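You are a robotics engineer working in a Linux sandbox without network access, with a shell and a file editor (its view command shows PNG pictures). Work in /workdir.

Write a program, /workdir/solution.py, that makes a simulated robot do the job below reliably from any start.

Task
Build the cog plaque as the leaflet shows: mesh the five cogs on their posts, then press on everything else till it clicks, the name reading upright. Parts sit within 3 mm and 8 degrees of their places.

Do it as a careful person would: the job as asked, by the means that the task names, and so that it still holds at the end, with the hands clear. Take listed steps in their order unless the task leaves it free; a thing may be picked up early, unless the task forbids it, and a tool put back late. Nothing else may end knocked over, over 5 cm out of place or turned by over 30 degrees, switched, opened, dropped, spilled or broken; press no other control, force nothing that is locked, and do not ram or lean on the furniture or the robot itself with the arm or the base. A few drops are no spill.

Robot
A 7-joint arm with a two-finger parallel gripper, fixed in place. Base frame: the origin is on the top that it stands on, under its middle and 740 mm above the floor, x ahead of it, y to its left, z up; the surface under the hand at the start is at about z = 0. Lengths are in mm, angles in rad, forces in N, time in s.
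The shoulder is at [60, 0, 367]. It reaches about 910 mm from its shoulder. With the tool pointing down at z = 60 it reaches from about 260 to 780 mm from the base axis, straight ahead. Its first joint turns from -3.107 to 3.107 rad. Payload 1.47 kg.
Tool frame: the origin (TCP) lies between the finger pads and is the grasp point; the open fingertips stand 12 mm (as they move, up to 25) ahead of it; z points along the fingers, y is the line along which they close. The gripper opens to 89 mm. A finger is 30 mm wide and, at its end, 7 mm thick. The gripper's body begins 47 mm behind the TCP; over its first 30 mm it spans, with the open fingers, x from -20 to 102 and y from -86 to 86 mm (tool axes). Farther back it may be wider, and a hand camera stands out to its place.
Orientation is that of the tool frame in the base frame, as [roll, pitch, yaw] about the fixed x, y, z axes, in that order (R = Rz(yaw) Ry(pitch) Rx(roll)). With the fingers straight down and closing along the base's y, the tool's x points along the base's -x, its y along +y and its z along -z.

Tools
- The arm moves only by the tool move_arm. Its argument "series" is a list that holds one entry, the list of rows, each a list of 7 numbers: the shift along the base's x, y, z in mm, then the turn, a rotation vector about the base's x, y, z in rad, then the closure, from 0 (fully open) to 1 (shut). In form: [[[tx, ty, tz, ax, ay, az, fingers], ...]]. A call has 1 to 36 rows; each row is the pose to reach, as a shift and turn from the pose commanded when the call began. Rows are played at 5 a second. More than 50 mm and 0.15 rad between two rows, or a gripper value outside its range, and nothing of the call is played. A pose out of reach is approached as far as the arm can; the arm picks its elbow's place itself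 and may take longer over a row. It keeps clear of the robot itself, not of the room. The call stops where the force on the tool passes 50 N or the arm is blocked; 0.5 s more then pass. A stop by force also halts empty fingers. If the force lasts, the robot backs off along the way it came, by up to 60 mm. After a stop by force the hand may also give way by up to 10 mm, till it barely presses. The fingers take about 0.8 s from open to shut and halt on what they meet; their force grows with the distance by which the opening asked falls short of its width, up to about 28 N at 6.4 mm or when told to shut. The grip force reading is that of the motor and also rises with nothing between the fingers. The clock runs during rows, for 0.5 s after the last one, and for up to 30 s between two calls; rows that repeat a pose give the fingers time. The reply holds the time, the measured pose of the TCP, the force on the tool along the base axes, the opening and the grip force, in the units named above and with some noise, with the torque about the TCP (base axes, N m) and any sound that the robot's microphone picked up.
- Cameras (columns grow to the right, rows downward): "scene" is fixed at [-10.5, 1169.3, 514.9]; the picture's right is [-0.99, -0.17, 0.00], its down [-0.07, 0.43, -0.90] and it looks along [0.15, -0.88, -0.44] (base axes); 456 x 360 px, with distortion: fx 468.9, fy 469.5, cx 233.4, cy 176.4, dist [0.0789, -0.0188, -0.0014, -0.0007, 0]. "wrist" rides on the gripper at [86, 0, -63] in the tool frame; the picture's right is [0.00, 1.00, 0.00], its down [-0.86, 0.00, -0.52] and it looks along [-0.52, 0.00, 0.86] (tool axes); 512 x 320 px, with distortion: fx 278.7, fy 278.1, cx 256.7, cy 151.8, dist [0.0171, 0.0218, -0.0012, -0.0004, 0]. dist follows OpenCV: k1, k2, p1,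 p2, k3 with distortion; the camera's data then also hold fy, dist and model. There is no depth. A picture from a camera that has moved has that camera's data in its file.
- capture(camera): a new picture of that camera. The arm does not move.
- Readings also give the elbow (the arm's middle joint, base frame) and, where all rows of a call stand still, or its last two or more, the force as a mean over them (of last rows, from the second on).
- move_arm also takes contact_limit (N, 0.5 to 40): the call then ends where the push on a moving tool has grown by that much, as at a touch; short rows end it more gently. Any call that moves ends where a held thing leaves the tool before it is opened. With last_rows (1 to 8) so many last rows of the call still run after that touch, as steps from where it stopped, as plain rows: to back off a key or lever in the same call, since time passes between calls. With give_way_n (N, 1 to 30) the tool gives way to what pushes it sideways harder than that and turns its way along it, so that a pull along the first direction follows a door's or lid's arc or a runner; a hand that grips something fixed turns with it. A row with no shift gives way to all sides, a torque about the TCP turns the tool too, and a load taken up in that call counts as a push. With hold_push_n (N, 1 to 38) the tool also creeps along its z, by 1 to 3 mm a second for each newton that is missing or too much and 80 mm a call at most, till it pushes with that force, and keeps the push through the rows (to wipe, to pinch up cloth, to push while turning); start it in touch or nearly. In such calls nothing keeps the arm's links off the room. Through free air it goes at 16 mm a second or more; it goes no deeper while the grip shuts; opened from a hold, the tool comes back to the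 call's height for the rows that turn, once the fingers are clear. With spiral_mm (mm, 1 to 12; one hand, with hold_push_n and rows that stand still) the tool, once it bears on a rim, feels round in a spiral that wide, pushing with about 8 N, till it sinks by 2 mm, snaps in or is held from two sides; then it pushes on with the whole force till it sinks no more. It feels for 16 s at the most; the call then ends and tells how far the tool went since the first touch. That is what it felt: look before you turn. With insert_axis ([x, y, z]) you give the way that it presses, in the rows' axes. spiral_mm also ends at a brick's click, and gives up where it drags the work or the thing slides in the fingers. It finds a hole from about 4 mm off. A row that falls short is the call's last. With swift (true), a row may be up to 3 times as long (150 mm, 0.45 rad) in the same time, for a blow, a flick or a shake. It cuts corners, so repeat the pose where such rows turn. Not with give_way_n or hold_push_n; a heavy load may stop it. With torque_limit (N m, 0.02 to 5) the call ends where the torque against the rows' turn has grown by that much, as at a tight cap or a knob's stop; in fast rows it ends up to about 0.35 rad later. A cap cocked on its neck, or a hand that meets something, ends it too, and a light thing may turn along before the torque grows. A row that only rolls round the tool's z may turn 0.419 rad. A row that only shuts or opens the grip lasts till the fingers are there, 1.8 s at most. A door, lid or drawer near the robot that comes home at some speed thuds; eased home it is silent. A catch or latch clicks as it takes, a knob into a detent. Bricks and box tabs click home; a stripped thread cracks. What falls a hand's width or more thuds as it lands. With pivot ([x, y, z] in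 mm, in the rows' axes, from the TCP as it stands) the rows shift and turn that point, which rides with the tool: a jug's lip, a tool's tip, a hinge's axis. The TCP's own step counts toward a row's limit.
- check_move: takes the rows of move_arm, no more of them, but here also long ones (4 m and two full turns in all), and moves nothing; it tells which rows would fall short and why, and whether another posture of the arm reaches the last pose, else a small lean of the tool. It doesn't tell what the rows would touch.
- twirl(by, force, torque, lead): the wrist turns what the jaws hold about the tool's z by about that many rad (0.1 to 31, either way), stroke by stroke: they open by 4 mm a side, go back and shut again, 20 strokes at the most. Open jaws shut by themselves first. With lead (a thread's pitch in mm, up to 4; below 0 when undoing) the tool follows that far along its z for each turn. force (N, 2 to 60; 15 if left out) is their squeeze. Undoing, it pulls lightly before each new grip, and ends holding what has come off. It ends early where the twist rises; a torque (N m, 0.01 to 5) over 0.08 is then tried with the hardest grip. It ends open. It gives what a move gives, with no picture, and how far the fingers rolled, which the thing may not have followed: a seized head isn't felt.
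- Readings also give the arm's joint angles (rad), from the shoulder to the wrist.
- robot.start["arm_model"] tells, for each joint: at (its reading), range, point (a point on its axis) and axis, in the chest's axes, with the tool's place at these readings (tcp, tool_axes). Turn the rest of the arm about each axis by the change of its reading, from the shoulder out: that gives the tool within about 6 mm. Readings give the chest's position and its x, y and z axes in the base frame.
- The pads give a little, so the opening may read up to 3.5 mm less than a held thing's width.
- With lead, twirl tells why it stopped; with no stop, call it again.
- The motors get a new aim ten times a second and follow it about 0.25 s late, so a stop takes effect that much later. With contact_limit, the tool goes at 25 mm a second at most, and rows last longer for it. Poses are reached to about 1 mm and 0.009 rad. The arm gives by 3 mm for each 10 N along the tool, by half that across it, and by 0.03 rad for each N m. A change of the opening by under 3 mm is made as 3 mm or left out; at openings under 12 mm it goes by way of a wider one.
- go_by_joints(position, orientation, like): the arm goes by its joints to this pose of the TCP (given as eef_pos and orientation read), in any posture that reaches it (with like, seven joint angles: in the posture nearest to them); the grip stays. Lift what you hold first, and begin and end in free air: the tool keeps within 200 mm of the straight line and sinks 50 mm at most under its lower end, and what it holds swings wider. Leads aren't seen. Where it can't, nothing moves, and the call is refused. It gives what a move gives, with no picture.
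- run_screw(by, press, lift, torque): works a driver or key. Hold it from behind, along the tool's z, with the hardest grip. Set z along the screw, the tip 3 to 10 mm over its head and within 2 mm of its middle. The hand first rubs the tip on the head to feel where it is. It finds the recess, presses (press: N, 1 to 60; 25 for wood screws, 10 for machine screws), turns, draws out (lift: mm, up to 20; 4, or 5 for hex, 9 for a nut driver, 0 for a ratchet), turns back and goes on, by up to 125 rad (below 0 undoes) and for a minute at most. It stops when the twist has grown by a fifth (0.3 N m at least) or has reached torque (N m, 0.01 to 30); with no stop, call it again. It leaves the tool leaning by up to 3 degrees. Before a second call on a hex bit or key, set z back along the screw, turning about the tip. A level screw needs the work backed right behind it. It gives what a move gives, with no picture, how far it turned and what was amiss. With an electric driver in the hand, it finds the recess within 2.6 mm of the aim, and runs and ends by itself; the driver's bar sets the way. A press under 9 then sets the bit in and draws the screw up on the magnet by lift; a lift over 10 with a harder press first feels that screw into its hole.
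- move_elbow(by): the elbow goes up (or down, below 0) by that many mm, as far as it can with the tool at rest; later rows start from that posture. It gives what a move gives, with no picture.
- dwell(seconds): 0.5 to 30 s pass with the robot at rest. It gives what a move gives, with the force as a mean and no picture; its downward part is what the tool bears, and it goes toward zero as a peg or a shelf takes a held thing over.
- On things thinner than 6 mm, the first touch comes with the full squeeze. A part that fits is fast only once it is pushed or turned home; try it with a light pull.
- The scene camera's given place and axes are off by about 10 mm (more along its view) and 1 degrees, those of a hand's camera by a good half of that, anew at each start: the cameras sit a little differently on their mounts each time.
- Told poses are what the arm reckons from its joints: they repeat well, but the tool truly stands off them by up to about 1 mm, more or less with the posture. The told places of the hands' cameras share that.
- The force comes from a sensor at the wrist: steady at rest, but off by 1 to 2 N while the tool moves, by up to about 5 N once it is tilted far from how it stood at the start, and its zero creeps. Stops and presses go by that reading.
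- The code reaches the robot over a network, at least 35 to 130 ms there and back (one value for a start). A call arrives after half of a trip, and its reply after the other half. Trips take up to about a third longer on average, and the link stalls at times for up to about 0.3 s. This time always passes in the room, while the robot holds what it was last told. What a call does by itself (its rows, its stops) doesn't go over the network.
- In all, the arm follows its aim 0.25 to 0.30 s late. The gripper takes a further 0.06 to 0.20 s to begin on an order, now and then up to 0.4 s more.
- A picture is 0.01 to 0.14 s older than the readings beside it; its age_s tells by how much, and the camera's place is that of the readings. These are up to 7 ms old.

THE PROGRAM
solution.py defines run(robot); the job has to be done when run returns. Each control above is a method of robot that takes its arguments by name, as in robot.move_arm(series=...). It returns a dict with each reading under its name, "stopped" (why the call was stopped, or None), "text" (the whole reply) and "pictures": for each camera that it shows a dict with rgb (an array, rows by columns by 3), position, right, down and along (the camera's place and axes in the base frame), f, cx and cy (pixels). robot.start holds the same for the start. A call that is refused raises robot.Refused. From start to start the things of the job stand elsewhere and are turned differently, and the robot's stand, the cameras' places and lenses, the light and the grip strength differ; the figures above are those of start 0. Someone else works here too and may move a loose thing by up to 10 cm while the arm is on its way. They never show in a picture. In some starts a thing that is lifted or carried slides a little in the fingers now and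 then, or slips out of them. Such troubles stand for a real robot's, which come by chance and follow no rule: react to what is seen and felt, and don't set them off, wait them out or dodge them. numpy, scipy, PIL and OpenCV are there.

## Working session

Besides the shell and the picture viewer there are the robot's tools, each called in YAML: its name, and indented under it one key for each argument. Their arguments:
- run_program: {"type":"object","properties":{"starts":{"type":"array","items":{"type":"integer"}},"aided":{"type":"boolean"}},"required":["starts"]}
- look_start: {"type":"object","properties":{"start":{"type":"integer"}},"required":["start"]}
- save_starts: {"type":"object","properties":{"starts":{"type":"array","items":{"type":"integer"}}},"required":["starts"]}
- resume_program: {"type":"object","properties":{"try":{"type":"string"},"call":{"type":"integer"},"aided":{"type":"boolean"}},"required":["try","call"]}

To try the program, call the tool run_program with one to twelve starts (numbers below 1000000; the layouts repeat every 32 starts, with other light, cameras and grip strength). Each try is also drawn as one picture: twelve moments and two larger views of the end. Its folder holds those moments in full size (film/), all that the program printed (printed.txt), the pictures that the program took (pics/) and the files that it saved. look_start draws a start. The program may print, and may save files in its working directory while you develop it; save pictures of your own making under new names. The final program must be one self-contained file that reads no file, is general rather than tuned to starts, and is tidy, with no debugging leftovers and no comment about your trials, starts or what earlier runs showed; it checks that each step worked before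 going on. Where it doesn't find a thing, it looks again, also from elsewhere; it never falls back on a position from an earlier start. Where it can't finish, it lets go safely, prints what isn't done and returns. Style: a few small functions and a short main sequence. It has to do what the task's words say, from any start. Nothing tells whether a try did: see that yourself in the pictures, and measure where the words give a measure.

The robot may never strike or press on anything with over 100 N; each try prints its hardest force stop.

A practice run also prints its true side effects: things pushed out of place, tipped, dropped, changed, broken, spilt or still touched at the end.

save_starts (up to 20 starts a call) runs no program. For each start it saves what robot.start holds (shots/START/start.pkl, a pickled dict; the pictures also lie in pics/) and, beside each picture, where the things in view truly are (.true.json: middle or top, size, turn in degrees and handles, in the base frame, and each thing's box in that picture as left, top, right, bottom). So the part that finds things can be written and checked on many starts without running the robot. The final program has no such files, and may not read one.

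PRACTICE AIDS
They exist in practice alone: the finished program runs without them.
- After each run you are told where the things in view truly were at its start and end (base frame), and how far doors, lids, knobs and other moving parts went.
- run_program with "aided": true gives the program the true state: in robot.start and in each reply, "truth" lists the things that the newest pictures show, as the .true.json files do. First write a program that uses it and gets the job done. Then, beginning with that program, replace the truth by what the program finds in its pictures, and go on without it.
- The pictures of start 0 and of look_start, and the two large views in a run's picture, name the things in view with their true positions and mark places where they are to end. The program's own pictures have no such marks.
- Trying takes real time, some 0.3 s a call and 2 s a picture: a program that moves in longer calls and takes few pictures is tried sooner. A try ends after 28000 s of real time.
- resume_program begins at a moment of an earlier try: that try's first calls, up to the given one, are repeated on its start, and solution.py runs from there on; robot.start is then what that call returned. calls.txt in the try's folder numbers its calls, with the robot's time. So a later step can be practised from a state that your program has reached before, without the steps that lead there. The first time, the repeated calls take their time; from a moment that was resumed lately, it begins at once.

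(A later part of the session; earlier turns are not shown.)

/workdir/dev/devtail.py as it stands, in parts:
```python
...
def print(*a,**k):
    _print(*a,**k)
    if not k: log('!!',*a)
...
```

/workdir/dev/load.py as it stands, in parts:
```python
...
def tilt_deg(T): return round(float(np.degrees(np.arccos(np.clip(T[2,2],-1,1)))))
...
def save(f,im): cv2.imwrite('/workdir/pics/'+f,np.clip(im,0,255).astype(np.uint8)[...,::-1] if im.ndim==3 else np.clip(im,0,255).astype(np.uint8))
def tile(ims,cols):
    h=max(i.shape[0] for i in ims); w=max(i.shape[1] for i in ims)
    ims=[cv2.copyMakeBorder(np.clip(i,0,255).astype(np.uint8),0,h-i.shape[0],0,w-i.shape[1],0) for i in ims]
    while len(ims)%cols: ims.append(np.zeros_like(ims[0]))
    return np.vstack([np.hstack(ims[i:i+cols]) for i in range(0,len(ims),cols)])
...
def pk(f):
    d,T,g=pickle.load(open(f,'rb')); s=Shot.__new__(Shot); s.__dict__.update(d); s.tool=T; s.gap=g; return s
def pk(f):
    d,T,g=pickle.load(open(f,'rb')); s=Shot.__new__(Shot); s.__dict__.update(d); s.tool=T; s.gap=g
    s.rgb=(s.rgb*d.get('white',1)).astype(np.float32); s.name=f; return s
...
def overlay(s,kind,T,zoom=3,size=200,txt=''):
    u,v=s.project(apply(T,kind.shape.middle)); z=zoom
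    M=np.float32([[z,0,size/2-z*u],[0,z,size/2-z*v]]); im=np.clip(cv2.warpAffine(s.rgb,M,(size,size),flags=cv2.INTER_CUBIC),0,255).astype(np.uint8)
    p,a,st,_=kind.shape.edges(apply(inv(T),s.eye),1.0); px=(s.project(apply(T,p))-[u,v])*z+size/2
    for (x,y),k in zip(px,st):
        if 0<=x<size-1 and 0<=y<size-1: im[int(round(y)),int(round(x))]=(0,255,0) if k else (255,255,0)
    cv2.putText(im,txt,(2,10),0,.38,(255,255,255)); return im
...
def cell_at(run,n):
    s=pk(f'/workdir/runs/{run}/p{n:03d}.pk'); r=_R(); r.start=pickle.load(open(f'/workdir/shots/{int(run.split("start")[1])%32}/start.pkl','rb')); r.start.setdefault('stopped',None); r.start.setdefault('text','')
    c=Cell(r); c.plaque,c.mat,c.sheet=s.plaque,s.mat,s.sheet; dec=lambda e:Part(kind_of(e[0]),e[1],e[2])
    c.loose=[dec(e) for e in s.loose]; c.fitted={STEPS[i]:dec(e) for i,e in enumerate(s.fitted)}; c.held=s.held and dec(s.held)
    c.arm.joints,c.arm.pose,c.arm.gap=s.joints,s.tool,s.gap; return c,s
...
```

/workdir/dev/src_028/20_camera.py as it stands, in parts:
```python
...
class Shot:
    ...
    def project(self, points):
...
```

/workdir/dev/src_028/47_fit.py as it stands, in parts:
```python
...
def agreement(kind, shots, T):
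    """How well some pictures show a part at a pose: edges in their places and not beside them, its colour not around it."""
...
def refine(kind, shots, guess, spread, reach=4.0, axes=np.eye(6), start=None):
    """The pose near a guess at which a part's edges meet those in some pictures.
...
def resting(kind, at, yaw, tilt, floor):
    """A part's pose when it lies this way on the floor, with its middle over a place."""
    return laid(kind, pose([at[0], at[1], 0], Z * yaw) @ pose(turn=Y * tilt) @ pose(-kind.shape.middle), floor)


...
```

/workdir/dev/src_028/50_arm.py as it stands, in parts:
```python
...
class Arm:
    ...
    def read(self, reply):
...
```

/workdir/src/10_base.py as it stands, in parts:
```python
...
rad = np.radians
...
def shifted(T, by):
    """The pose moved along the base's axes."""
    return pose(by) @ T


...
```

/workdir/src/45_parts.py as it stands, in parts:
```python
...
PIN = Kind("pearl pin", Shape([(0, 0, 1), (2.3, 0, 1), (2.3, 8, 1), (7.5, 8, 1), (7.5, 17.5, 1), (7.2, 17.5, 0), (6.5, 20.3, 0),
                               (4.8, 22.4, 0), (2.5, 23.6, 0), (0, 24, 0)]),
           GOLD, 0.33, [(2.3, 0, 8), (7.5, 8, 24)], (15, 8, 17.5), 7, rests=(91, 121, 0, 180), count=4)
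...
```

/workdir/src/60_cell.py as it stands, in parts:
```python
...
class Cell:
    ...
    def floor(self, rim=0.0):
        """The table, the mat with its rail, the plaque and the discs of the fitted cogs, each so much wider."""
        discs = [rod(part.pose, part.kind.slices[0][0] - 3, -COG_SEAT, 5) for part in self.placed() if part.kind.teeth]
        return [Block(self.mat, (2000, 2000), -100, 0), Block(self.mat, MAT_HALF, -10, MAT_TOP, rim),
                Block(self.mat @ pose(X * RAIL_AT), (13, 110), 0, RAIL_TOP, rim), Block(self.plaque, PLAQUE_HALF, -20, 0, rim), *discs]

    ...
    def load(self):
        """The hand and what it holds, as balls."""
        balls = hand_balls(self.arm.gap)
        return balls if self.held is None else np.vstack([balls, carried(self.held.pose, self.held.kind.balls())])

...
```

run_program:
  starts: [96,97,98,99,100,101,102,103,104,105,106,107]
  aided: true

```text
start 96: the program ran to its end; ended at 1317 s after 801 calls; force stops 0; side effects: none; picture: runs/031_start96/film.png
truly, at the start (base frame, mm): brass cog middle [349.0, 475.0, 15.0], turned -90.0 degrees; steel cog middle [274.0, 560.0, 15.0], turned -67.0 degrees; copper cog middle [334.0, 631.0, 15.0], turned 71.0 degrees; teal cog middle [257.0, 465.0, 15.0], turned -21.0 degrees; iron cog middle [232.0, 640.0, 15.0], turned 32.0 degrees; pink rose cap middle [165.0, 297.0, 15.0], turned -69.0 degrees; pink rose cap middle [404.0, 184.0, 15.0], turned 96.0 degrees; pink rose cap middle [120.0, 519.0, 9.0], turned -38.0 degrees; pink rose cap middle [430.0, 35.0, 10.0], turned -68.0 degrees; pink rose cap middle [85.0, 394.0, 9.0], turned 113.0 degrees; pearl pin middle [288.0, 27.0, 13.0], turned -113.0 degrees; pearl pin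 middle [446.0, -165.0, 8.0], turned 96.0 degrees; crank knob middle [342.0, 28.0, 12.0], turned -56.0 degrees; clock dial middle [315.0, 114.0, 11.0], turned 0.0 degrees; name plate middle [219.0, 75.0, 11.0], turned -90.0 degrees; slate plaque middle [279.0, 275.0, 27.0], turned -90.0 degrees
truly, at the end (base frame, mm): brass cog middle [287.0, 342.0, 33.0], turned -93.0 degrees; steel cog middle [311.0, 299.0, 33.0], turned -114.0 degrees; copper cog middle [283.0, 268.0, 33.0], turned -13.0 degrees; teal cog middle [309.0, 233.0, 33.0], turned -94.0 degrees; iron cog middle [287.0, 197.0, 33.0], turned -69.0 degrees; pink rose cap middle [287.0, 341.0, 51.0], turned -155.0 degrees; pink rose cap middle [311.0, 300.0, 51.0], turned 41.0 degrees; pink rose cap middle [288.0, 198.0, 51.0], turned -114.0 degrees; pink rose cap middle [309.0, 233.0, 51.0], turned 52.0 degrees; pink rose cap middle [283.0, 269.0, 51.0], turned 89.0 degrees; pearl pin middle [208.0, 159.0, 23.0], turned -156.0 degrees; pearl pin middle [348.0, 159.0, 23.0], turned -138.0 degrees; pearl pin middle [349.0, 391.0, 23.0], turned 157.0 degrees; pearl pin middle [209.0, 391.0, 24.0], turned 132.0 degrees; crank knob middle [286.0, 318.0, 48.0], turned 94.0 degrees; clock dial middle [227.0, 211.0, 25.0], turned -91.0 degrees
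Trying again: the move was stopped: the held thing left the tool; the commanded pose is now the measured one.
Trying again: the move was stopped: stopped in row 6: the held thing left the tool; the commanded pose is now the measured one.
All parts are fitted.

start 97: the program ran to its end; ended at 1204 s after 757 calls; force stops 0; side effects: none; picture: runs/031_start97/film.png
truly, at the start (base frame, mm): brass cog middle [359.0, 467.0, 15.0], turned 158.0 degrees; steel cog middle [274.0, 593.0, 15.0], turned 150.0 degrees; copper cog middle [357.0, 660.0, 14.0], turned -110.0 degrees; teal cog middle [257.0, 465.0, 15.0], turned -21.0 degrees; iron cog middle [183.0, 603.0, 15.0], turned 28.0 degrees; pink rose cap middle [50.0, 434.0, 9.0], turned 6.0 degrees; pink rose cap middle [380.0, 66.0, 15.0], turned 68.0 degrees; pink rose cap middle [188.0, 530.0, 15.0], turned 127.0 degrees; pink rose cap middle [292.0, 16.0, 15.0], turned 31.0 degrees; pink rose cap middle [134.0, 409.0, 9.0], turned -5.0 degrees; pearl pin middle [303.0, -45.0, 13.0], turned 113.0 degrees; pearl pin middle [373.0, -129.0, 7.0], turned -53.0 degrees; pearl pin middle [419.0, -51.0, 7.0], turned -91.0 degrees; crank knob middle [253.0, 42.0, 12.0], turned -147.0 degrees; clock dial middle [304.0, 90.0, 11.0], turned -90.0 degrees; name plate middle [107.0, 246.0, 5.0], turned 15.0 degrees
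truly, at the end (base frame, mm): brass cog middle [286.0, 342.0, 33.0], turned -92.0 degrees; steel cog middle [311.0, 299.0, 33.0], turned 72.0 degrees; copper cog middle [283.0, 268.0, 33.0], turned -129.0 degrees; teal cog middle [309.0, 233.0, 33.0], turned 71.0 degrees; iron cog middle [288.0, 197.0, 33.0], turned -62.0 degrees; pink rose cap middle [309.0, 233.0, 51.0], turned 21.0 degrees; pink rose cap middle [283.0, 268.0, 51.0], turned 114.0 degrees; pink rose cap middle [285.0, 341.0, 51.0], turned 81.0 degrees; pink rose cap middle [310.0, 299.0, 51.0], turned 93.0 degrees; pink rose cap middle [288.0, 198.0, 51.0], turned 1.0 degrees; pearl pin middle [347.0, 391.0, 23.0], turned -38.0 degrees; pearl pin middle [209.0, 158.0, 23.0], turned 26.0 degrees; pearl pin middle [207.0, 390.0, 23.0], turned -158.0 degrees; pearl pin middle [349.0, 159.0, 23.0], turned -78.0 degrees; crank knob middle [285.0, 318.0, 48.0], turned 99.0 degrees; clock dial middle [227.0, 210.0, 25.0], turned -90.0 degrees
Trying again: the move was stopped: the held thing left the tool; the commanded pose is now the measured one.
Trying again: the name plate has slipped out.
All parts are fitted.

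start 98: the program ran to its end; ended at 1094 s after 698 calls; force stops 0; side effects: none; picture: runs/031_start98/film.png
truly, at the start (base frame, mm): brass cog middle [637.0, -354.0, 15.0], turned 88.0 degrees; steel cog middle [819.0, -286.0, 12.0], turned 68.0 degrees; copper cog middle [792.0, -388.0, 15.0], turned -79.0 degrees; teal cog middle [615.0, -257.0, 15.0], turned -111.0 degrees; iron cog middle [757.0, -158.0, 15.0], turned 49.0 degrees; pink rose cap middle [561.0, -77.0, 9.0], turned -132.0 degrees; pink rose cap middle [343.0, -395.0, 15.0], turned -24.0 degrees; pink rose cap middle [500.0, -157.0, 15.0], turned 163.0 degrees; pink rose cap middle [122.0, -388.0, 15.0], turned -159.0 degrees; pink rose cap middle [458.0, -156.0, 15.0], turned -11.0 degrees; pearl pin middle [141.0, -339.0, 13.0], turned 35.0 degrees; pearl pin middle [104.0, -465.0, 8.0], turned 45.0 degrees; pearl pin middle [158.0, -293.0, 13.0], turned -69.0 degrees; clock dial middle [204.0, -281.0, 11.0], turned 72.0 degrees; name plate middle [378.0, -133.0, 9.0], turned -104.0 degrees; slate plaque middle [425.0, -279.0, 27.0], turned 180.0 degrees
truly, at the end (base frame, mm): brass cog middle [492.0, -287.0, 33.0], turned 180.0 degrees; steel cog middle [449.0, -312.0, 33.0], turned 84.0 degrees; copper cog middle [419.0, -284.0, 33.0], turned -89.0 degrees; teal cog middle [382.0, -310.0, 33.0], turned -22.0 degrees; iron cog middle [348.0, -288.0, 33.0], turned -99.0 degrees; pink rose cap middle [347.0, -288.0, 51.0], turned 70.0 degrees; pink rose cap middle [418.0, -284.0, 51.0], turned 114.0 degrees; pink rose cap middle [382.0, -310.0, 51.0], turned 64.0 degrees; pink rose cap middle [450.0, -312.0, 51.0], turned -94.0 degrees; pink rose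 cap middle [492.0, -287.0, 51.0], turned -28.0 degrees; pearl pin middle [541.0, -209.0, 23.0], turned 62.0 degrees; pearl pin middle [309.0, -209.0, 23.0], turned -38.0 degrees; pearl pin middle [309.0, -349.0, 24.0], turned 165.0 degrees; pearl pin middle [541.0, -349.0, 23.0], turned 35.0 degrees; crank knob middle [468.0, -287.0, 48.0], turned 34.0 degrees; clock dial middle [361.0, -227.0, 25.0], turned 180.0 degrees
All parts are fitted.

start 99: the program ran to its end; ended at 1036 s after 668 calls; force stops 0; side effects: none; picture: runs/031_start99/film.png
truly, at the start (base frame, mm): brass cog middle [525.0, -349.0, 15.0], turned 180.0 degrees; steel cog middle [666.0, -144.0, 13.0], turned 40.0 degrees; copper cog middle [619.0, -406.0, 15.0], turned 13.0 degrees; teal cog middle [515.0, -257.0, 15.0], turned -111.0 degrees; iron cog middle [708.0, -257.0, 14.0], turned 27.0 degrees; pink rose cap middle [431.0, -106.0, 9.0], turned 22.0 degrees; pink rose cap middle [123.0, -379.0, 15.0], turned -123.0 degrees; pink rose cap middle [595.0, -215.0, 15.0], turned -73.0 degrees; pink rose cap middle [40.0, -343.0, 15.0], turned -15.0 degrees; pink rose cap middle [243.0, -104.0, 9.0], turned -166.0 degrees; pearl pin middle [-53.0, -399.0, 13.0], turned 49.0 degrees; pearl pin middle [82.0, -311.0, 13.0], turned 95.0 degrees; pearl pin middle [44.0, -385.0, 13.0], turned 46.0 degrees; crank knob middle [25.0, -294.0, 12.0], turned 88.0 degrees; clock dial middle [156.0, -300.0, 11.0], turned 114.0 degrees; name plate middle [104.0, -218.0, 11.0], turned 154.0 degrees
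truly, at the end (base frame, mm): brass cog middle [391.0, -287.0, 33.0], turned -180.0 degrees; steel cog middle [349.0, -311.0, 33.0], turned -73.0 degrees; copper cog middle [318.0, -284.0, 33.0], turned 54.0 degrees; teal cog middle [283.0, -310.0, 33.0], turned -143.0 degrees; iron cog middle [248.0, -288.0, 33.0], turned -5.0 degrees; pink rose cap middle [349.0, -311.0, 51.0], turned 57.0 degrees; pink rose cap middle [392.0, -287.0, 51.0], turned -100.0 degrees; pink rose cap middle [319.0, -284.0, 51.0], turned -109.0 degrees; pink rose cap middle [248.0, -287.0, 51.0], turned -3.0 degrees; pink rose cap middle [282.0, -310.0, 51.0], turned 131.0 degrees; pearl pin middle [440.0, -349.0, 23.0], turned 67.0 degrees; pearl pin middle [208.0, -349.0, 23.0], turned 168.0 degrees; pearl pin middle [441.0, -210.0, 24.0], turned 73.0 degrees; pearl pin middle [209.0, -209.0, 23.0], turned 112.0 degrees; crank knob middle [368.0, -287.0, 48.0], turned 1.0 degrees; clock dial middle [261.0, -227.0, 25.0], turned -179.0 degrees
Trying again: the iron cog has slipped out.
Trying again: the rose cap is no longer where it was seen.
All parts are fitted.

start 100: the program ran to its end; ended at 1508 s after 988 calls; force stops 0; side effects: none; picture: runs/031_start100/film.png
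truly, at the start (base frame, mm): brass cog middle [349.0, 525.0, 15.0], turned -90.0 degrees; steel cog middle [325.0, 718.0, 12.0], turned 22.0 degrees; copper cog middle [291.0, 621.0, 15.0], turned -29.0 degrees; teal cog middle [275.0, 511.0, 15.0], turned 177.0 degrees; iron cog middle [191.0, 703.0, 15.0], turned 121.0 degrees; pink rose cap middle [122.0, 378.0, 9.0], turned 54.0 degrees; pink rose cap middle [379.0, 150.0, 15.0], turned -90.0 degrees; pink rose cap middle [137.0, 504.0, 12.0], turned -7.0 degrees; pink rose cap middle [393.0, 62.0, 15.0], turned -6.0 degrees; pink rose cap middle [70.0, 442.0, 9.0], turned 175.0 degrees; pearl pin middle [345.0, 31.0, 13.0], turned 136.0 degrees; pearl pin middle [263.0, 22.0, 13.0], turned 41.0 degrees; pearl pin middle [320.0, -63.0, 8.0], turned -35.0 degrees; pearl pin middle [407.0, -69.0, 7.0], turned 52.0 degrees; crank knob middle [345.0, -77.0, 6.0], turned -74.0 degrees; clock dial middle [304.0, 140.0, 11.0], turned -90.0 degrees
truly, at the end (base frame, mm): brass cog middle [286.0, 391.0, 33.0], turned -90.0 degrees; steel cog middle [310.0, 349.0, 33.0], turned 58.0 degrees; copper cog middle [283.0, 318.0, 33.0], turned -118.0 degrees; teal cog middle [309.0, 282.0, 33.0], turned 142.0 degrees; iron cog middle [287.0, 247.0, 33.0], turned -142.0 degrees; pink rose cap middle [286.0, 391.0, 51.0], turned 133.0 degrees; pink rose cap middle [288.0, 247.0, 51.0], turned -77.0 degrees; pink rose cap middle [309.0, 283.0, 51.0], turned 31.0 degrees; pink rose cap middle [311.0, 349.0, 51.0], turned 19.0 degrees; pink rose cap middle [284.0, 318.0, 51.0], turned -117.0 degrees; pearl pin middle [209.0, 441.0, 23.0], turned -147.0 degrees; pearl pin middle [260.0, 25.0, 14.0], turned 129.0 degrees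; pearl pin middle [349.0, 440.0, 23.0], turned 133.0 degrees; pearl pin middle [348.0, 208.0, 23.0], turned -95.0 degrees; crank knob middle [287.0, 368.0, 48.0], turned 176.0 degrees; clock dial middle [226.0, 261.0, 25.0], turned -90.0 degrees
Trying again: the pearl pin is no longer where it was seen.
Trying again: the pearl pin is no longer where it was seen.
Trying again: the pearl pin is no longer where it was seen.
Trying again: the pearl pin is no longer where it was seen.
Trying again: the pearl pin is no longer where it was seen.
Trying again: the pearl pin is no longer where it was seen.
Trying again: the pearl pin is no longer where it was seen.
Trying again: the pearl pin is no longer where it was seen.
Trying again: the pearl pin is no longer where it was seen.
Trying again: the pearl pin is no longer where it was seen.
Trying again: the pearl pin is no longer where it was seen.
The pearl pin could not be fitted.
Trying again: the pearl pin is no longer where it was seen.
Trying again: the pearl pin is no longer where it was seen.
Trying again: the pearl pin is no longer where it was seen.
Trying again: the pearl pin is no longer where it was seen.
Trying again: the pearl pin is no longer where it was seen.
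Trying again: the pearl pin is no longer where it was seen.
Trying again: the pearl pin is no longer where it was seen.
Trying again: the pearl pin is no longer where it was seen.
Trying again: the pearl pin is no longer where it was seen.
Trying again: the pearl pin is no longer where it was seen.
The pearl pin could not be fitted.
Not fitted: pearl pin.

start 101: the program ran to its end; ended at 1197 s after 730 calls; force stops 0; side effects: none; picture: runs/031_start101/film.png
truly, at the start (base frame, mm): brass cog middle [349.0, 575.0, 15.0], turned -90.0 degrees; steel cog middle [345.0, 749.0, 15.0], turned 76.0 degrees; copper cog middle [264.0, 649.0, 15.0], turned 168.0 degrees; teal cog middle [257.0, 565.0, 15.0], turned -21.0 degrees; iron cog middle [146.0, 748.0, 14.0], turned 144.0 degrees; pink rose cap middle [101.0, 431.0, 9.0], turned -118.0 degrees; pink rose cap middle [391.0, 274.0, 15.0], turned -173.0 degrees; pink rose cap middle [152.0, 673.0, 15.0], turned -148.0 degrees; pink rose cap middle [6.0, 536.0, 9.0], turned -48.0 degrees; pearl pin middle [418.0, 6.0, 7.0], turned -40.0 degrees; pearl pin middle [327.0, 106.0, 13.0], turned 178.0 degrees; pearl pin middle [337.0, 64.0, 13.0], turned 144.0 degrees; pearl pin middle [421.0, 144.0, 7.0], turned 107.0 degrees; clock dial middle [369.0, 194.0, 11.0], turned -31.0 degrees; name plate middle [119.0, 339.0, 5.0], turned -38.0 degrees; cog plaque leaflet middle [542.0, 422.0, 133.0], turned -86.0 degrees
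truly, at the end (base frame, mm): brass cog middle [285.0, 440.0, 33.0], turned -90.0 degrees; steel cog middle [309.0, 398.0, 33.0], turned -53.0 degrees; copper cog middle [282.0, 367.0, 33.0], turned 100.0 degrees; teal cog middle [308.0, 331.0, 33.0], turned -46.0 degrees; iron cog middle [286.0, 296.0, 33.0], turned 9.0 degrees; pink rose cap middle [310.0, 398.0, 51.0], turned -119.0 degrees; pink rose cap middle [285.0, 440.0, 51.0], turned 92.0 degrees; pink rose cap middle [282.0, 367.0, 51.0], turned -59.0 degrees; pink rose cap middle [308.0, 331.0, 51.0], turned -153.0 degrees; pink rose cap middle [287.0, 296.0, 51.0], turned -85.0 degrees; pearl pin middle [208.0, 257.0, 24.0], turned -63.0 degrees; pearl pin middle [347.0, 489.0, 23.0], turned 166.0 degrees; pearl pin middle [347.0, 257.0, 23.0], turned -79.0 degrees; pearl pin middle [207.0, 490.0, 24.0], turned 173.0 degrees; crank knob middle [285.0, 417.0, 48.0], turned 140.0 degrees; clock dial middle [225.0, 309.0, 25.0], turned -91.0 degrees
Trying again: the brass cog is no longer where it was seen.
All parts are fitted.

start 102: the program ran to its end; ended at 1156 s after 739 calls; force stops 0; side effects: none; picture: runs/031_start102/film.png
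truly, at the start (base frame, mm): brass cog middle [349.0, 475.0, 15.0], turned -90.0 degrees; steel cog middle [263.0, 530.0, 15.0], turned -108.0 degrees; copper cog middle [349.0, 621.0, 15.0], turned -141.0 degrees; teal cog middle [257.0, 465.0, 15.0], turned -21.0 degrees; iron cog middle [151.0, 636.0, 15.0], turned -146.0 degrees; pink rose cap middle [112.0, 395.0, 9.0], turned 59.0 degrees; pink rose cap middle [348.0, 105.0, 15.0], turned -53.0 degrees; pink rose cap middle [90.0, 440.0, 9.0], turned 11.0 degrees; pink rose cap middle [361.0, -9.0, 15.0], turned 176.0 degrees; pink rose cap middle [168.0, 495.0, 15.0], turned -26.0 degrees; pearl pin middle [422.0, -52.0, 7.0], turned 14.0 degrees; pearl pin middle [318.0, -139.0, 7.0], turned 171.0 degrees; pearl pin middle [275.0, 16.0, 13.0], turned -137.0 degrees; pearl pin middle [255.0, -22.0, 13.0], turned -128.0 degrees; crank knob middle [318.0, -5.0, 12.0], turned 135.0 degrees; clock dial middle [285.0, 82.0, 11.0], turned 109.0 degrees
truly, at the end (base frame, mm): brass cog middle [287.0, 342.0, 33.0], turned -90.0 degrees; steel cog middle [311.0, 300.0, 33.0], turned -118.0 degrees; copper cog middle [283.0, 269.0, 33.0], turned -95.0 degrees; teal cog middle [309.0, 233.0, 33.0], turned -44.0 degrees; iron cog middle [287.0, 198.0, 33.0], turned 102.0 degrees; pink rose cap middle [287.0, 199.0, 51.0], turned 14.0 degrees; pink rose cap middle [311.0, 300.0, 51.0], turned 26.0 degrees; pink rose cap middle [310.0, 233.0, 51.0], turned -95.0 degrees; pink rose cap middle [284.0, 269.0, 51.0], turned -148.0 degrees; pink rose cap middle [287.0, 342.0, 51.0], turned -119.0 degrees; pearl pin middle [209.0, 392.0, 23.0], turned 124.0 degrees; pearl pin middle [349.0, 391.0, 23.0], turned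 0.0 degrees; pearl pin middle [349.0, 160.0, 24.0], turned -74.0 degrees; pearl pin middle [209.0, 160.0, 24.0], turned -55.0 degrees; crank knob middle [287.0, 319.0, 48.0], turned 139.0 degrees; clock dial middle [226.0, 212.0, 25.0], turned -90.0 degrees
All parts are fitted.

start 103: the program ran to its end; ended at 1082 s after 676 calls; force stops 0; side effects: none; picture: runs/031_start103/film.png
truly, at the start (base frame, mm): brass cog middle [625.0, -349.0, 15.0], turned -180.0 degrees; steel cog middle [772.0, -265.0, 15.0], turned 93.0 degrees; copper cog middle [801.0, -347.0, 15.0], turned 105.0 degrees; teal cog middle [634.0, -249.0, 15.0], turned -85.0 degrees; iron cog middle [783.0, -192.0, 15.0], turned -4.0 degrees; pink rose cap middle [683.0, -183.0, 15.0], turned -34.0 degrees; pink rose cap middle [323.0, -393.0, 15.0], turned 6.0 degrees; pink rose cap middle [535.0, -60.0, 9.0], turned 157.0 degrees; pink rose cap middle [168.0, -305.0, 15.0], turned -85.0 degrees; pink rose cap middle [338.0, -99.0, 9.0], turned 35.0 degrees; pearl pin middle [122.0, -377.0, 13.0], turned 143.0 degrees; pearl pin middle [84.0, -422.0, 7.0], turned -12.0 degrees; pearl pin middle [192.0, -401.0, 13.0], turned 59.0 degrees; crank knob middle [32.0, -318.0, 9.0], turned -130.0 degrees; clock dial middle [227.0, -325.0, 11.0], turned -115.0 degrees; name plate middle [161.0, -216.0, 11.0], turned -96.0 degrees
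truly, at the end (base frame, mm): brass cog middle [491.0, -287.0, 33.0], turned 179.0 degrees; steel cog middle [448.0, -311.0, 33.0], turned -67.0 degrees; copper cog middle [418.0, -284.0, 33.0], turned -103.0 degrees; teal cog middle [382.0, -310.0, 33.0], turned -95.0 degrees; iron cog middle [347.0, -288.0, 33.0], turned -163.0 degrees; pink rose cap middle [490.0, -287.0, 51.0], turned 103.0 degrees; pink rose cap middle [418.0, -284.0, 51.0], turned -100.0 degrees; pink rose cap middle [382.0, -310.0, 51.0], turned 115.0 degrees; pink rose cap middle [449.0, -311.0, 51.0], turned -24.0 degrees; pink rose cap middle [348.0, -288.0, 51.0], turned -86.0 degrees; pearl pin middle [308.0, -209.0, 24.0], turned 40.0 degrees; pearl pin middle [308.0, -349.0, 23.0], turned -136.0 degrees; pearl pin middle [540.0, -209.0, 23.0], turned 101.0 degrees; pearl pin middle [540.0, -349.0, 23.0], turned 30.0 degrees; crank knob middle [467.0, -286.0, 48.0], turned 50.0 degrees; clock dial middle [360.0, -227.0, 25.0], turned -180.0 degrees
Trying again: the rose cap is no longer where it was seen.
All parts are fitted.

start 104: the program ran to its end; ended at 1132 s after 736 calls; force stops 0; side effects: none; picture: runs/031_start104/film.png
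truly, at the start (base frame, mm): brass cog middle [625.0, -349.0, 15.0], turned -180.0 degrees; steel cog middle [804.0, -304.0, 15.0], turned -43.0 degrees; copper cog middle [745.0, -415.0, 14.0], turned 155.0 degrees; teal cog middle [631.0, -254.0, 15.0], turned 105.0 degrees; iron cog middle [818.0, -220.0, 13.0], turned 77.0 degrees; pink rose cap middle [533.0, -94.0, 9.0], turned -129.0 degrees; pink rose cap middle [430.0, -392.0, 15.0], turned 177.0 degrees; pink rose cap middle [602.0, -26.0, 9.0], turned -121.0 degrees; pink rose cap middle [177.0, -407.0, 15.0], turned -83.0 degrees; pink rose cap middle [650.0, -140.0, 12.0], turned -5.0 degrees; pearl pin middle [52.0, -419.0, 7.0], turned 16.0 degrees; pearl pin middle [4.0, -255.0, 8.0], turned 28.0 degrees; pearl pin middle [26.0, -380.0, 7.0], turned -155.0 degrees; pearl pin middle [26.0, -350.0, 8.0], turned -114.0 degrees; crank knob middle [55.0, -219.0, 12.0], turned 74.0 degrees; clock dial middle [213.0, -294.0, 11.0], turned -137.0 degrees
truly, at the end (base frame, mm): brass cog middle [491.0, -287.0, 33.0], turned 180.0 degrees; steel cog middle [448.0, -311.0, 33.0], turned 107.0 degrees; copper cog middle [418.0, -283.0, 33.0], turned -13.0 degrees; teal cog middle [382.0, -310.0, 33.0], turned 170.0 degrees; iron cog middle [347.0, -287.0, 33.0], turned -162.0 degrees; pink rose cap middle [347.0, -288.0, 51.0], turned 110.0 degrees; pink rose cap middle [418.0, -283.0, 51.0], turned 62.0 degrees; pink rose cap middle [383.0, -310.0, 51.0], turned -135.0 degrees; pink rose cap middle [449.0, -311.0, 51.0], turned -61.0 degrees; pink rose cap middle [492.0, -287.0, 51.0], turned -98.0 degrees; pearl pin middle [308.0, -349.0, 24.0], turned 177.0 degrees; pearl pin middle [541.0, -209.0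, 23.0], turned 15.0 degrees; pearl pin middle [309.0, -209.0, 24.0], turned 169.0 degrees; pearl pin middle [540.0, -349.0, 23.0], turned -166.0 degrees; crank knob middle [468.0, -287.0, 48.0], turned 46.0 degrees; clock dial middle [361.0, -227.0, 25.0], turned -179.0 degrees
All parts are fitted.

start 105: the program ran to its end; ended at 1153 s after 699 calls; force stops 0; side effects: none; picture: runs/031_start105/film.png
truly, at the start (base frame, mm): brass cog middle [625.0, -349.0, 15.0], turned 180.0 degrees; steel cog middle [678.0, -270.0, 15.0], turned 116.0 degrees; copper cog middle [809.0, -177.0, 14.0], turned 87.0 degrees; teal cog middle [615.0, -257.0, 15.0], turned -111.0 degrees; iron cog middle [777.0, -264.0, 15.0], turned 126.0 degrees; pink rose cap middle [689.0, -213.0, 15.0], turned 177.0 degrees; pink rose cap middle [230.0, -371.0, 15.0], turned 126.0 degrees; pink rose cap middle [543.0, -67.0, 9.0], turned 9.0 degrees; pink rose cap middle [128.0, -306.0, 15.0], turned 95.0 degrees; pink rose cap middle [639.0, -41.0, 9.0], turned 97.0 degrees; pearl pin middle [109.0, -213.0, 13.0], turned 100.0 degrees; pearl pin middle [30.0, -265.0, 7.0], turned -88.0 degrees; pearl pin middle [182.0, -451.0, 7.0], turned -170.0 degrees; pearl pin middle [103.0, -383.0, 13.0], turned -91.0 degrees; crank knob middle [197.0, -433.0, 6.0], turned 85.0 degrees; clock dial middle [233.0, -314.0, 11.0], turned -152.0 degrees
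truly, at the end (base frame, mm): brass cog middle [492.0, -287.0, 33.0], turned 178.0 degrees; steel cog middle [449.0, -311.0, 33.0], turned 41.0 degrees; copper cog middle [418.0, -283.0, 33.0], turned -145.0 degrees; teal cog middle [382.0, -309.0, 33.0], turned -126.0 degrees; iron cog middle [347.0, -287.0, 33.0], turned 173.0 degrees; pink rose cap middle [449.0, -312.0, 51.0], turned 156.0 degrees; pink rose cap middle [492.0, -288.0, 51.0], turned -135.0 degrees; pink rose cap middle [383.0, -310.0, 51.0], turned -154.0 degrees; pink rose cap middle [418.0, -284.0, 51.0], turned 155.0 degrees; pink rose cap middle [347.0, -287.0, 51.0], turned 42.0 degrees; pearl pin middle [308.0, -348.0, 23.0], turned -154.0 degrees; pearl pin middle [540.0, -350.0, 23.0], turned 72.0 degrees; pearl pin middle [541.0, -210.0, 23.0], turned 64.0 degrees; pearl pin middle [309.0, -208.0, 23.0], turned 131.0 degrees; crank knob middle [468.0, -286.0, 48.0], turned -50.0 degrees; clock dial middle [361.0, -226.0, 25.0], turned 179.0 degrees
All parts are fitted.

start 106: the program ran to its end; ended at 1056 s after 697 calls; force stops 0; side effects: none; picture: runs/031_start106/film.png
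truly, at the start (base frame, mm): brass cog middle [625.0, -349.0, 15.0], turned -180.0 degrees; steel cog middle [781.0, -280.0, 15.0], turned 120.0 degrees; copper cog middle [800.0, -350.0, 15.0], turned -82.0 degrees; teal cog middle [615.0, -257.0, 15.0], turned -111.0 degrees; iron cog middle [758.0, -189.0, 15.0], turned -100.0 degrees; pink rose cap middle [483.0, -101.0, 9.0], turned -65.0 degrees; pink rose cap middle [339.0, -403.0, 15.0], turned -143.0 degrees; pink rose cap middle [551.0, -39.0, 9.0], turned 113.0 degrees; pink rose cap middle [35.0, -422.0, 9.0], turned 156.0 degrees; pink rose cap middle [695.0, -213.0, 15.0], turned 52.0 degrees; pearl pin middle [192.0, -406.0, 13.0], turned 56.0 degrees; pearl pin middle [107.0, -350.0, 13.0], turned -19.0 degrees; pearl pin middle [196.0, -277.0, 13.0], turned -164.0 degrees; crank knob middle [166.0, -335.0, 12.0], turned -99.0 degrees; clock dial middle [258.0, -357.0, 11.0], turned 19.0 degrees; name plate middle [379.0, -145.0, 10.0], turned -41.0 degrees
truly, at the end (base frame, mm): brass cog middle [492.0, -287.0, 33.0], turned 180.0 degrees; steel cog middle [449.0, -311.0, 33.0], turned -142.0 degrees; copper cog middle [418.0, -283.0, 33.0], turned 112.0 degrees; teal cog middle [382.0, -309.0, 33.0], turned 163.0 degrees; iron cog middle [348.0, -287.0, 33.0], turned -177.0 degrees; pink rose cap middle [492.0, -287.0, 51.0], turned -111.0 degrees; pink rose cap middle [450.0, -311.0, 51.0], turned -121.0 degrees; pink rose cap middle [382.0, -309.0, 51.0], turned 20.0 degrees; pink rose cap middle [348.0, -288.0, 51.0], turned -117.0 degrees; pink rose cap middle [418.0, -284.0, 51.0], turned 150.0 degrees; pearl pin middle [541.0, -209.0, 23.0], turned 58.0 degrees; pearl pin middle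 [541.0, -349.0, 23.0], turned 37.0 degrees; pearl pin middle [309.0, -208.0, 23.0], turned 176.0 degrees; pearl pin middle [309.0, -348.0, 23.0], turned 176.0 degrees; crank knob middle [468.0, -287.0, 48.0], turned 61.0 degrees; clock dial middle [361.0, -226.0, 25.0], turned -180.0 degrees
Trying again: the fingers did not get round the steel cog.
All parts are fitted.

start 107: the program ran to its end; ended at 2562 s after 1941 calls; force stops 0; side effects: none; picture: runs/031_start107/film.png
truly, at the start (base frame, mm): brass cog middle [349.0, 525.0, 15.0], turned -90.0 degrees; steel cog middle [415.0, 599.0, 13.0], turned 101.0 degrees; copper cog middle [330.0, 712.0, 13.0], turned -149.0 degrees; teal cog middle [257.0, 515.0, 15.0], turned -21.0 degrees; iron cog middle [194.0, 713.0, 13.0], turned -113.0 degrees; pink rose cap middle [101.0, 395.0, 9.0], turned 98.0 degrees; pink rose cap middle [398.0, 239.0, 15.0], turned 137.0 degrees; pink rose cap middle [171.0, 608.0, 15.0], turned 95.0 degrees; pink rose cap middle [285.0, 17.0, 15.0], turned -12.0 degrees; pink rose cap middle [28.0, 436.0, 9.0], turned 54.0 degrees; pearl pin middle [294.0, 62.0, 13.0], turned 178.0 degrees; pearl pin middle [388.0, 28.0, 13.0], turned 41.0 degrees; pearl pin middle [350.0, -53.0, 13.0], turned 31.0 degrees; crank knob middle [431.0, 53.0, 6.0], turned 89.0 degrees; clock dial middle [338.0, 142.0, 11.0], turned -70.0 degrees; name plate middle [227.0, 160.0, 11.0], turned 15.0 degrees
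truly, at the end (base frame, mm): brass cog middle [286.0, 391.0, 33.0], turned -87.0 degrees; steel cog middle [310.0, 349.0, 33.0], turned 18.0 degrees; copper cog middle [282.0, 318.0, 33.0], turned -175.0 degrees; teal cog middle [309.0, 282.0, 33.0], turned 44.0 degrees; iron cog middle [287.0, 247.0, 33.0], turned -136.0 degrees; pink rose cap middle [310.0, 349.0, 51.0], turned 84.0 degrees; pink rose cap middle [308.0, 282.0, 51.0], turned 120.0 degrees; pink rose cap middle [286.0, 391.0, 51.0], turned 148.0 degrees; pink rose cap middle [283.0, 319.0, 51.0], turned -34.0 degrees; pink rose cap middle [287.0, 247.0, 51.0], turned -88.0 degrees; pearl pin middle [208.0, 440.0, 23.0], turned 177.0 degrees; pearl pin middle [294.0, 62.0, 14.0], turned 178.0 degrees; pearl pin middle [388.0, 28.0, 14.0], turned 41.0 degrees; pearl pin middle [198.0, 513.0, 15.0], turned 60.0 degrees; crank knob middle [287.0, 368.0, 48.0], turned 158.0 degrees; clock dial middle [226.0, 260.0, 25.0], turned -90.0 degrees
The pearl pin could not be fitted.
The pearl pin could not be fitted.
The pearl pin could not be fitted.
The pearl pin could not be fitted.
The pearl pin could not be fitted.
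The pearl pin could not be fitted.
Not fitted: pearl pin, pearl pin, pearl pin.
```

```bash
cd /workdir; grep -n "== pearl" runs/031_start100/log.txt | head -8; awk '/== pearl/{c++} c>=1 && c<=7' runs/031_start100/log.txt | cut -c1-170 | grep -v "^push\|^touch\|^marks\|^in seat" | head -70
```

```text
130:== pearl pin (-116, -70) 643.3
143:== pearl pin (-116, 70) 701.1
149:== pearl pin (-116, 70) 727.4
158:== pearl pin (116, 70) 778.5
166:== pearl pin (116, 70) 815.6
180:== pearl pin (116, -70) 883.7
186:== pearl pin (116, -70) 908.1
192:== pearl pin (116, -70) 932.5
== pearl pin (-116, -70) 643.3
examine 85 [np.float64(0.5), np.float64(0.53)] tilt 88
bedded [(0.38, 88), (0.5, 91), (0.22, 121)]
at [347.4  33.6  13.6] tilt 91 yaw -113.3 key [  84.  -124.9] [-24.7  -0.   22. ] 15 27 direct err [-0.6  0.6 -0.4] tilt 91/91
last look 87 0.42 [-0.3 -0.2 -0.2] err [-0.8  0.5 -0.6] tilt 91/91
short 0.1 shut t 666.8 [336.1  43.5  32.7] F [0.1 0.  1.3] gap 14.7 27.7 
in hand 88 [54 50 34 22 17] [-0.3  0.  -0. ] [ 0.1 -0.3  0.1] err [-0.4  0.3  0.8] tilt 11/11
engage beside 1.7 above 1.1 [-0.2 -0.7 -7.1  0.  -0.7 -0.5] t 681.9 [193.  438.7  42.8] F [-1.  -1.7  2.1] gap 14.7 28.0 ['the tool went since the first touch: [-1.9, -0.
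== pearl pin (-116, 70) 701.1
examine 90 [np.float64(0.44), np.float64(0.53)] tilt 138
bedded [(0.35, 142), (0.36, 121)]
at [261.3  25.7  15.8] tilt 121 yaw -135.0 key [ 106.  -236.1] [-12.3   0.   15.7] 15 27 stage err [1.3 0.7 1.8] tilt 121/91
last look 92 0.22 [-0.2 -1.2 -0. ] err [ 0.9 -0.4  1.8] tilt 121/91
!! Trying again: the pearl pin is no longer where it was seen.
== pearl pin (-116, 70) 727.4
examine 93 [np.float64(0.46), np.float64(0.44)] tilt 93
bedded [(0.32, 93), (0.44, 91), (0.31, 122), (0.33, 121)]
at [319.6 -64.2   7.6] tilt 91 yaw 121.5 key [ 78.  -63.6] [-24.5  -0.   26.4] 15 27 direct err [-0.4 -1.2 -0.4] tilt 91/94
last look 95 0.48 [-0.1 -0.1 -0. ] err [-0.4 -1.3 -0.4] tilt 91/94
short 0.2 shut t 753.2 [311.6 -80.7  28.1] F [-0.1 -0.3  1.1] gap 14.7 28.1 
in hand 96 [57 41 38 18 11] [-0.5  0.4 -0. ] [ 0.1 -0.5 -0. ] err [ 0.3 -0.5  0.1] tilt 11/16
engage beside 2.0 above -0.5 [-0.2 -0.9 -8.7 -0.5 -1.  -0.9] t 776.1 [332.6 446.3  44.6] F [-0.5 -0.7  4.5] gap 14.7 27.7 ['the tool went since the first touch: [-1.2, 0.
== pearl pin (116, 70) 778.5
examine 97 [np.float64(0.56), np.float64(0.53)] tilt 85
bedded [(0.41, 85), (0.48, 91), (0.28, 121)]
at [407.6 -68.6   7.5] tilt 91 yaw -66.9 key [  91.  -175.3] [-12.7   0.   22. ] 15 27 stage err [0.6 0.4 0.5] tilt 91/91
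last look 99 0.46 [ 0.2  0.6 -0.1] err [1.1 0.7 0.4] tilt 91/91
short -0.3 shut t 800.6 [412.8 -71.3  28.6] F [ 0.1 -0.3 -0.1] gap 14.7 28.2 
in hand 100 [39 25  9 17 13] [ 0.6 -0.1  0.4] [ 0.   2.8 -0. ] err [ 0.9  1.4 -0.3] tilt 87/90
set down -0.7 t 812.7 [199.4 516.5  35.4] F [-0.3 -0.4  0.8] gap 14.7 28.1 ["stopped in row 10: the force on the tool changed by as much as was asked; the commanded pose 
== pearl pin (116, 70) 815.6
examine 101 [np.float64(0.5), np.float64(0.47)] tilt 90
bedded [(0.35, 90), (0.47, 91), (0.23, 121)]
at [202.1 513.5  13.6] tilt 91 yaw -21.6 key [  84.  -124.9] [-24.7  -0.   22. ] 15 27 direct err [0.1 0.5 0.6] tilt 91/91
last look 103 0.39 [-0.2  1.2 -0.1] err [-0.   1.6  0.5] tilt 91/91
short 0.3 shut t 832.8 [205.4 529.3  32.9] F [-0.7 -0.3  1.2] gap 14.7 28.3 
refused [-0.  -0.3 -0.   2.9  1.6  1.2 -2.6] [-0.1  0.7  0.   2.6  1.8  1.3  3. ]
in hand 104 [41 26 31 12 15] [-0.4  0.8 -0.1] [-0.1 -1.2 -0. ] err [0.3 0.2 1.5] tilt 12/11
engage beside 2.5 above 2.2 [-1.1 -0.9 -6.2  0.8 -1.1  0.3] t 865.5 [344.8 192.   43.7] F [ 0.  -1.   1.8] gap 14.7 28.4 ['the tool went since the first touch: [0.3, -3.6
== pearl pin (116, -70) 883.7
examine 106 [np.float64(0.44), np.float64(0.53)] tilt 138
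bedded [(0.36, 141), (0.36, 121)]
at [261.3  25.8  15.8] tilt 121 yaw -129.3 key [ 106.  -236.1] [-12.3  -0.   15.7] 15 27 stage err [1.3 0.8 1.8] tilt 121/91
last look 108 0.21 [-0.3 -1.3 -0. ] err [ 0.9 -0.5  1.8] tilt 121/91
!! Trying again: the pearl pin is no longer where it was seen.
== pearl pin (116, -70) 908.1
examine 109 [np.float64(0.44), np.float64(0.51)] tilt 137
bedded [(0.35, 140), (0.34, 121)]
at [262.2  27.3  11.5] tilt 140 yaw -133.4 key [ 125.4 -162.7] [-1.4 -0.  14.3] 15 27 stage err [ 2.2  2.3 -2.5] tilt 140/91
last look 111 0.1 [ 0.2 -1.  -0. ] err [ 2.2  1.4 -2.5] tilt 140/91
!! Trying again: the pearl pin is no longer where it was seen.
```

```bash
cd /workdir; awk '/== pearl/{c++} c>=3 && c<=8' runs/031_start107/log.txt | cut -c1-170 | grep -v "^push\|^touch\|^marks\|^in seat" | head -60
```

```text
== pearl pin (-116, 70) 743.2
examine 88 [np.float64(0.52), np.float64(0.53)] tilt 88
bedded [(0.39, 88), (0.51, 91), (0.5, 86), (0.26, 121), (0.49, 88)]
at [349.4 -52.7  13.6] tilt 91 yaw 0.9 key [-106.  -179.4] [ 3.3 -0.  18.2] 15 27 stage err [-0.6  0.3  0.6] tilt 91/90
last look 90 0.48 [-0.3 -0.1 -0. ] err [-0.6  0.3  0.6] tilt 91/90
short -0.9 shut t 771.1 [355.7 -64.5  31.3] F [-0.5  0.4 -0.4] gap 14.8 28.1 
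in hand 91 [41 27 31 31 20] [-1.1  0.6  0.2] [-0.2 -1.7 -0.4] err [-1.8  0.   0.3] tilt 116/118
set down -0.7 t 783.0 [202.2 513.3  36.7] F [-0.3 -0.1  0.8] gap 14.8 27.9 ["stopped in row 9: the force on the tool changed by as much as was asked; the commanded pose n
== pearl pin (-116, 70) 785.3
examine 92 [np.float64(0.42), np.float64(0.47)] tilt 111
bedded [(0.3, 119), (0.26, 91), (0.42, 121)]
at [198.6 516.3  15.8] tilt 121 yaw -20.5 key [ 106.  -236.1] [-12.3  -0.   15.7] 15 27 stage err [-0.4  0.3  0.8] tilt 121/121
last look 94 0.44 [-0.8  0.4 -0.1] err [-1.3  0.5  0.7] tilt 121/121
short 0.4 shut t 804.1 [192.3 518.8  34.2] F [-0.5  0.1  0.8] gap 14.8 28.1 
in hand 95 [37 31 28 20 24] [ 0.4 -0.2  0.4] [-0.   2.4  0.3] err [-0.3  2.   0.7] tilt 116/118
set down -0.6 t 811.7 [199.4 520.6  34.3] F [-0.1  0.4  0.5] gap 14.8 27.8 ["stopped in row 10: the force on the tool changed by as much as was asked; the commanded pose 
== pearl pin (-116, 70) 814.4
examine 96 [np.float64(0.4), np.float64(0.37)] tilt 118
bedded [(0.26, 118), (0.29, 91), (0.37, 121)]
at [198.6 513.   15.8] tilt 121 yaw -119.9 key [ 106.  -236.1] [-12.3  -0.   15.7] 15 27 stage err [ 0.6 -0.   0.8] tilt 121/121
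last look 98 0.37 [ 0.5  1.3 -0.1] err [0.7 1.4 0.7] tilt 121/121
short 0.3 shut t 832.7 [200.3 519.6  34.2] F [0.2 0.4 0.6] gap 14.8 27.8 
in hand 99 [32 27 26  9 21] [-0.1 -0.1  0.4] [-0.   2.1  0.3] err [0.7 2.7 0.6] tilt 116/117
set down -0.1 t 839.6 [199.4 519.9  34.4] F [-0.1  0.6  0.6] gap 14.8 27.7 ["stopped in row 9: the force on the tool changed by as much as was asked; the commanded pose n
== pearl pin (-116, 70) 842.0
examine 100 [np.float64(0.39), np.float64(0.43)] tilt 122
bedded [(0.28, 120), (0.28, 91), (0.39, 121)]
at [197.6 512.8  15.8] tilt 121 yaw -114.1 key [ 106.  -236.1] [-12.3   0.   15.7] 15 27 stage err [-0.4  0.8  0.8] tilt 121/121
last look 102 0.38 [ 0.7  1.4 -0.1] err [-0.   2.3  0.7] tilt 121/121
short 0.5 shut t 860.9 [200.  520.   34.3] F [0.1 0.5 0.8] gap 14.8 27.7 
in hand 103 [40 30 29 12 23] [ 0.4 -0.3  0.3] [-0.1  1.8  0.1] err [-0.1  1.6  0.4] tilt 116/118
set down -0.7 t 867.5 [199.2 521.   34.4] F [-0.5  0.8  0.3] gap 14.8 27.6 ["stopped in row 10: the force on the tool changed by as much as was asked; the commanded pose 
== pearl pin (-116, 70) 870.4
examine 104 [np.float64(0.38), np.float64(0.43)] tilt 121
bedded [(0.28, 120), (0.29, 91), (0.38, 121)]
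at [197.7 514.7  15.8] tilt 121 yaw -110.3 key [ 106.  -236.1] [-12.3  -0.   15.7] 15 27 stage err [-0.3  0.7  0.8] tilt 121/121
last look 106 0.37 [ 0.9  1.4 -0.1] err [0.4 2.1 0.7] tilt 121/121
short -0.1 shut t 888.8 [200.2 521.   33.8] F [-0.2  0.5  0.7] gap 14.8 27.8 
in hand 107 [38 33 28 21 22] [ 0.5 -0.2  0.4] [-0.1  2.3  0. ] err [0.1 2.1 1.1] tilt 116/118
set down -0.5 t 895.6 [199.7 520.   34.1] F [-0.3  0.5  0.4] gap 14.8 28.0 ["stopped in row 9: the force on the tool changed by as much as was asked; the commanded pose n
== pearl pin (-116, 70) 898.7
examine 108 [np.float64(0.39), np.float64(0.44)] tilt 122
bedded [(0.28, 122), (0.26, 91), (0.39, 121)]
at [197.7 513.7  15.8] tilt 121 yaw -104.6 key [ 106.  -236.1] [-12.3   0.   15.7] 15 27 stage err [-0.3  0.7  0.8] tilt 121/121
last look 110 0.37 [ 0.6  1.3 -0.1] err [0.1 2.1 0.7] tilt 121/121
short 0.1 shut t 917.3 [199.4 520.1  34.1] F [-0.3  0.6  0.8] gap 14.8 28.4 
in hand 111 [36 32 30 19 21] [ 0.2 -0.2  0.4] [-0.1  2.1  0.2] err [-0.1  1.8  0.5] tilt 116/118
set down -0.5 t 923.9 [199.  519.3  34.1] F [-0.1  0.4  0.6] gap 14.8 28.0 ["stopped in row 10: the force on the tool changed by as much as was asked; the commanded pose 
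```

```bash
cd /workdir; cat > dev/i1.py <<'E'
exec(open('/workdir/dev/load.py').read())
run='031_start100'
c,s=cell_at(run,92); part=min(c.loose,key=lambda p:np.linalg.norm(p.middle-[260,25,14]))
shots=[pk(f'/workdir/runs/{run}/p{n:03d}.pk') for n in (90,91,92)]
t=[t for t in shots[0].truth if 'pearl' in t['name'] and abs(t['centre'][0]-260)<5][0]; print(t)
ims=[]
fits=[]
for tilt in rad([91,121]):
  for yaw in rad(np.arange(0,360,15)):
    T=refine(PIN,shots[:2],resting(PIN,t['centre'],yaw,tilt,c.floor()),[8,8,2.5,.12,.12,.4]); fits.append((agreement(PIN,shots[:2],T),T))
fits.sort(key=lambda b:-b[0])
for sc,T in fits[:14]: print(round(sc,2),tilt_deg(T),round(np.degrees(np.arctan2(T[1,2],T[0,2]))),[round(agreement(PIN,[s],T),2) for s in shots])
best=max([f for f in fits if abs(tilt_deg(f[1])-91)<8],key=lambda b:b[0])[1]
for T in (part.pose,best):
    ims+=[overlay(s,PIN,T,5,300) for s in shots]
ims+=[overlay(s,PIN,shifted(T,Z*0),5,300) for s in []]
raw=[]
for s in shots:
    u,v=s.project(part.middle); raw.append(cv2.warpAffine(s.rgb,np.float32([[5,0,150-5*u],[0,5,150-5*v]]),(300,300),flags=cv2.INTER_CUBIC))
save('a.png',tile(raw+ims,3))
E
python3 dev/i1.py
```

```text
{'name': 'pearl pin', 'centre': [260.0, 25.0, 14.0], 'size': [15.0, 15.0, 24.0], 'yaw': 129.0, 'tilt': 91, 'foot_top_z': [3.0, 24.0]}
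0.48 137 53 [np.float64(0.44), np.float64(0.53), np.float64(0.12)]
0.48 138 53 [np.float64(0.44), np.float64(0.53), np.float64(0.12)]
0.48 138 53 [np.float64(0.44), np.float64(0.53), np.float64(0.12)]
0.48 137 54 [np.float64(0.43), np.float64(0.53), np.float64(0.12)]
0.48 136 53 [np.float64(0.44), np.float64(0.52), np.float64(0.14)]
0.47 136 53 [np.float64(0.43), np.float64(0.52), np.float64(0.13)]
0.47 91 41 [np.float64(0.55), np.float64(0.4), np.float64(0.37)]
0.47 91 41 [np.float64(0.55), np.float64(0.4), np.float64(0.37)]
0.47 91 41 [np.float64(0.55), np.float64(0.4), np.float64(0.38)]
0.47 137 60 [np.float64(0.42), np.float64(0.52), np.float64(0.11)]
0.47 91 40 [np.float64(0.55), np.float64(0.4), np.float64(0.37)]
0.47 91 42 [np.float64(0.54), np.float64(0.4), np.float64(0.37)]
0.4 147 74 [np.float64(0.41), np.float64(0.38), np.float64(0.08)]
0.4 77 -137 [np.float64(0.37), np.float64(0.42), np.float64(0.23)]
```

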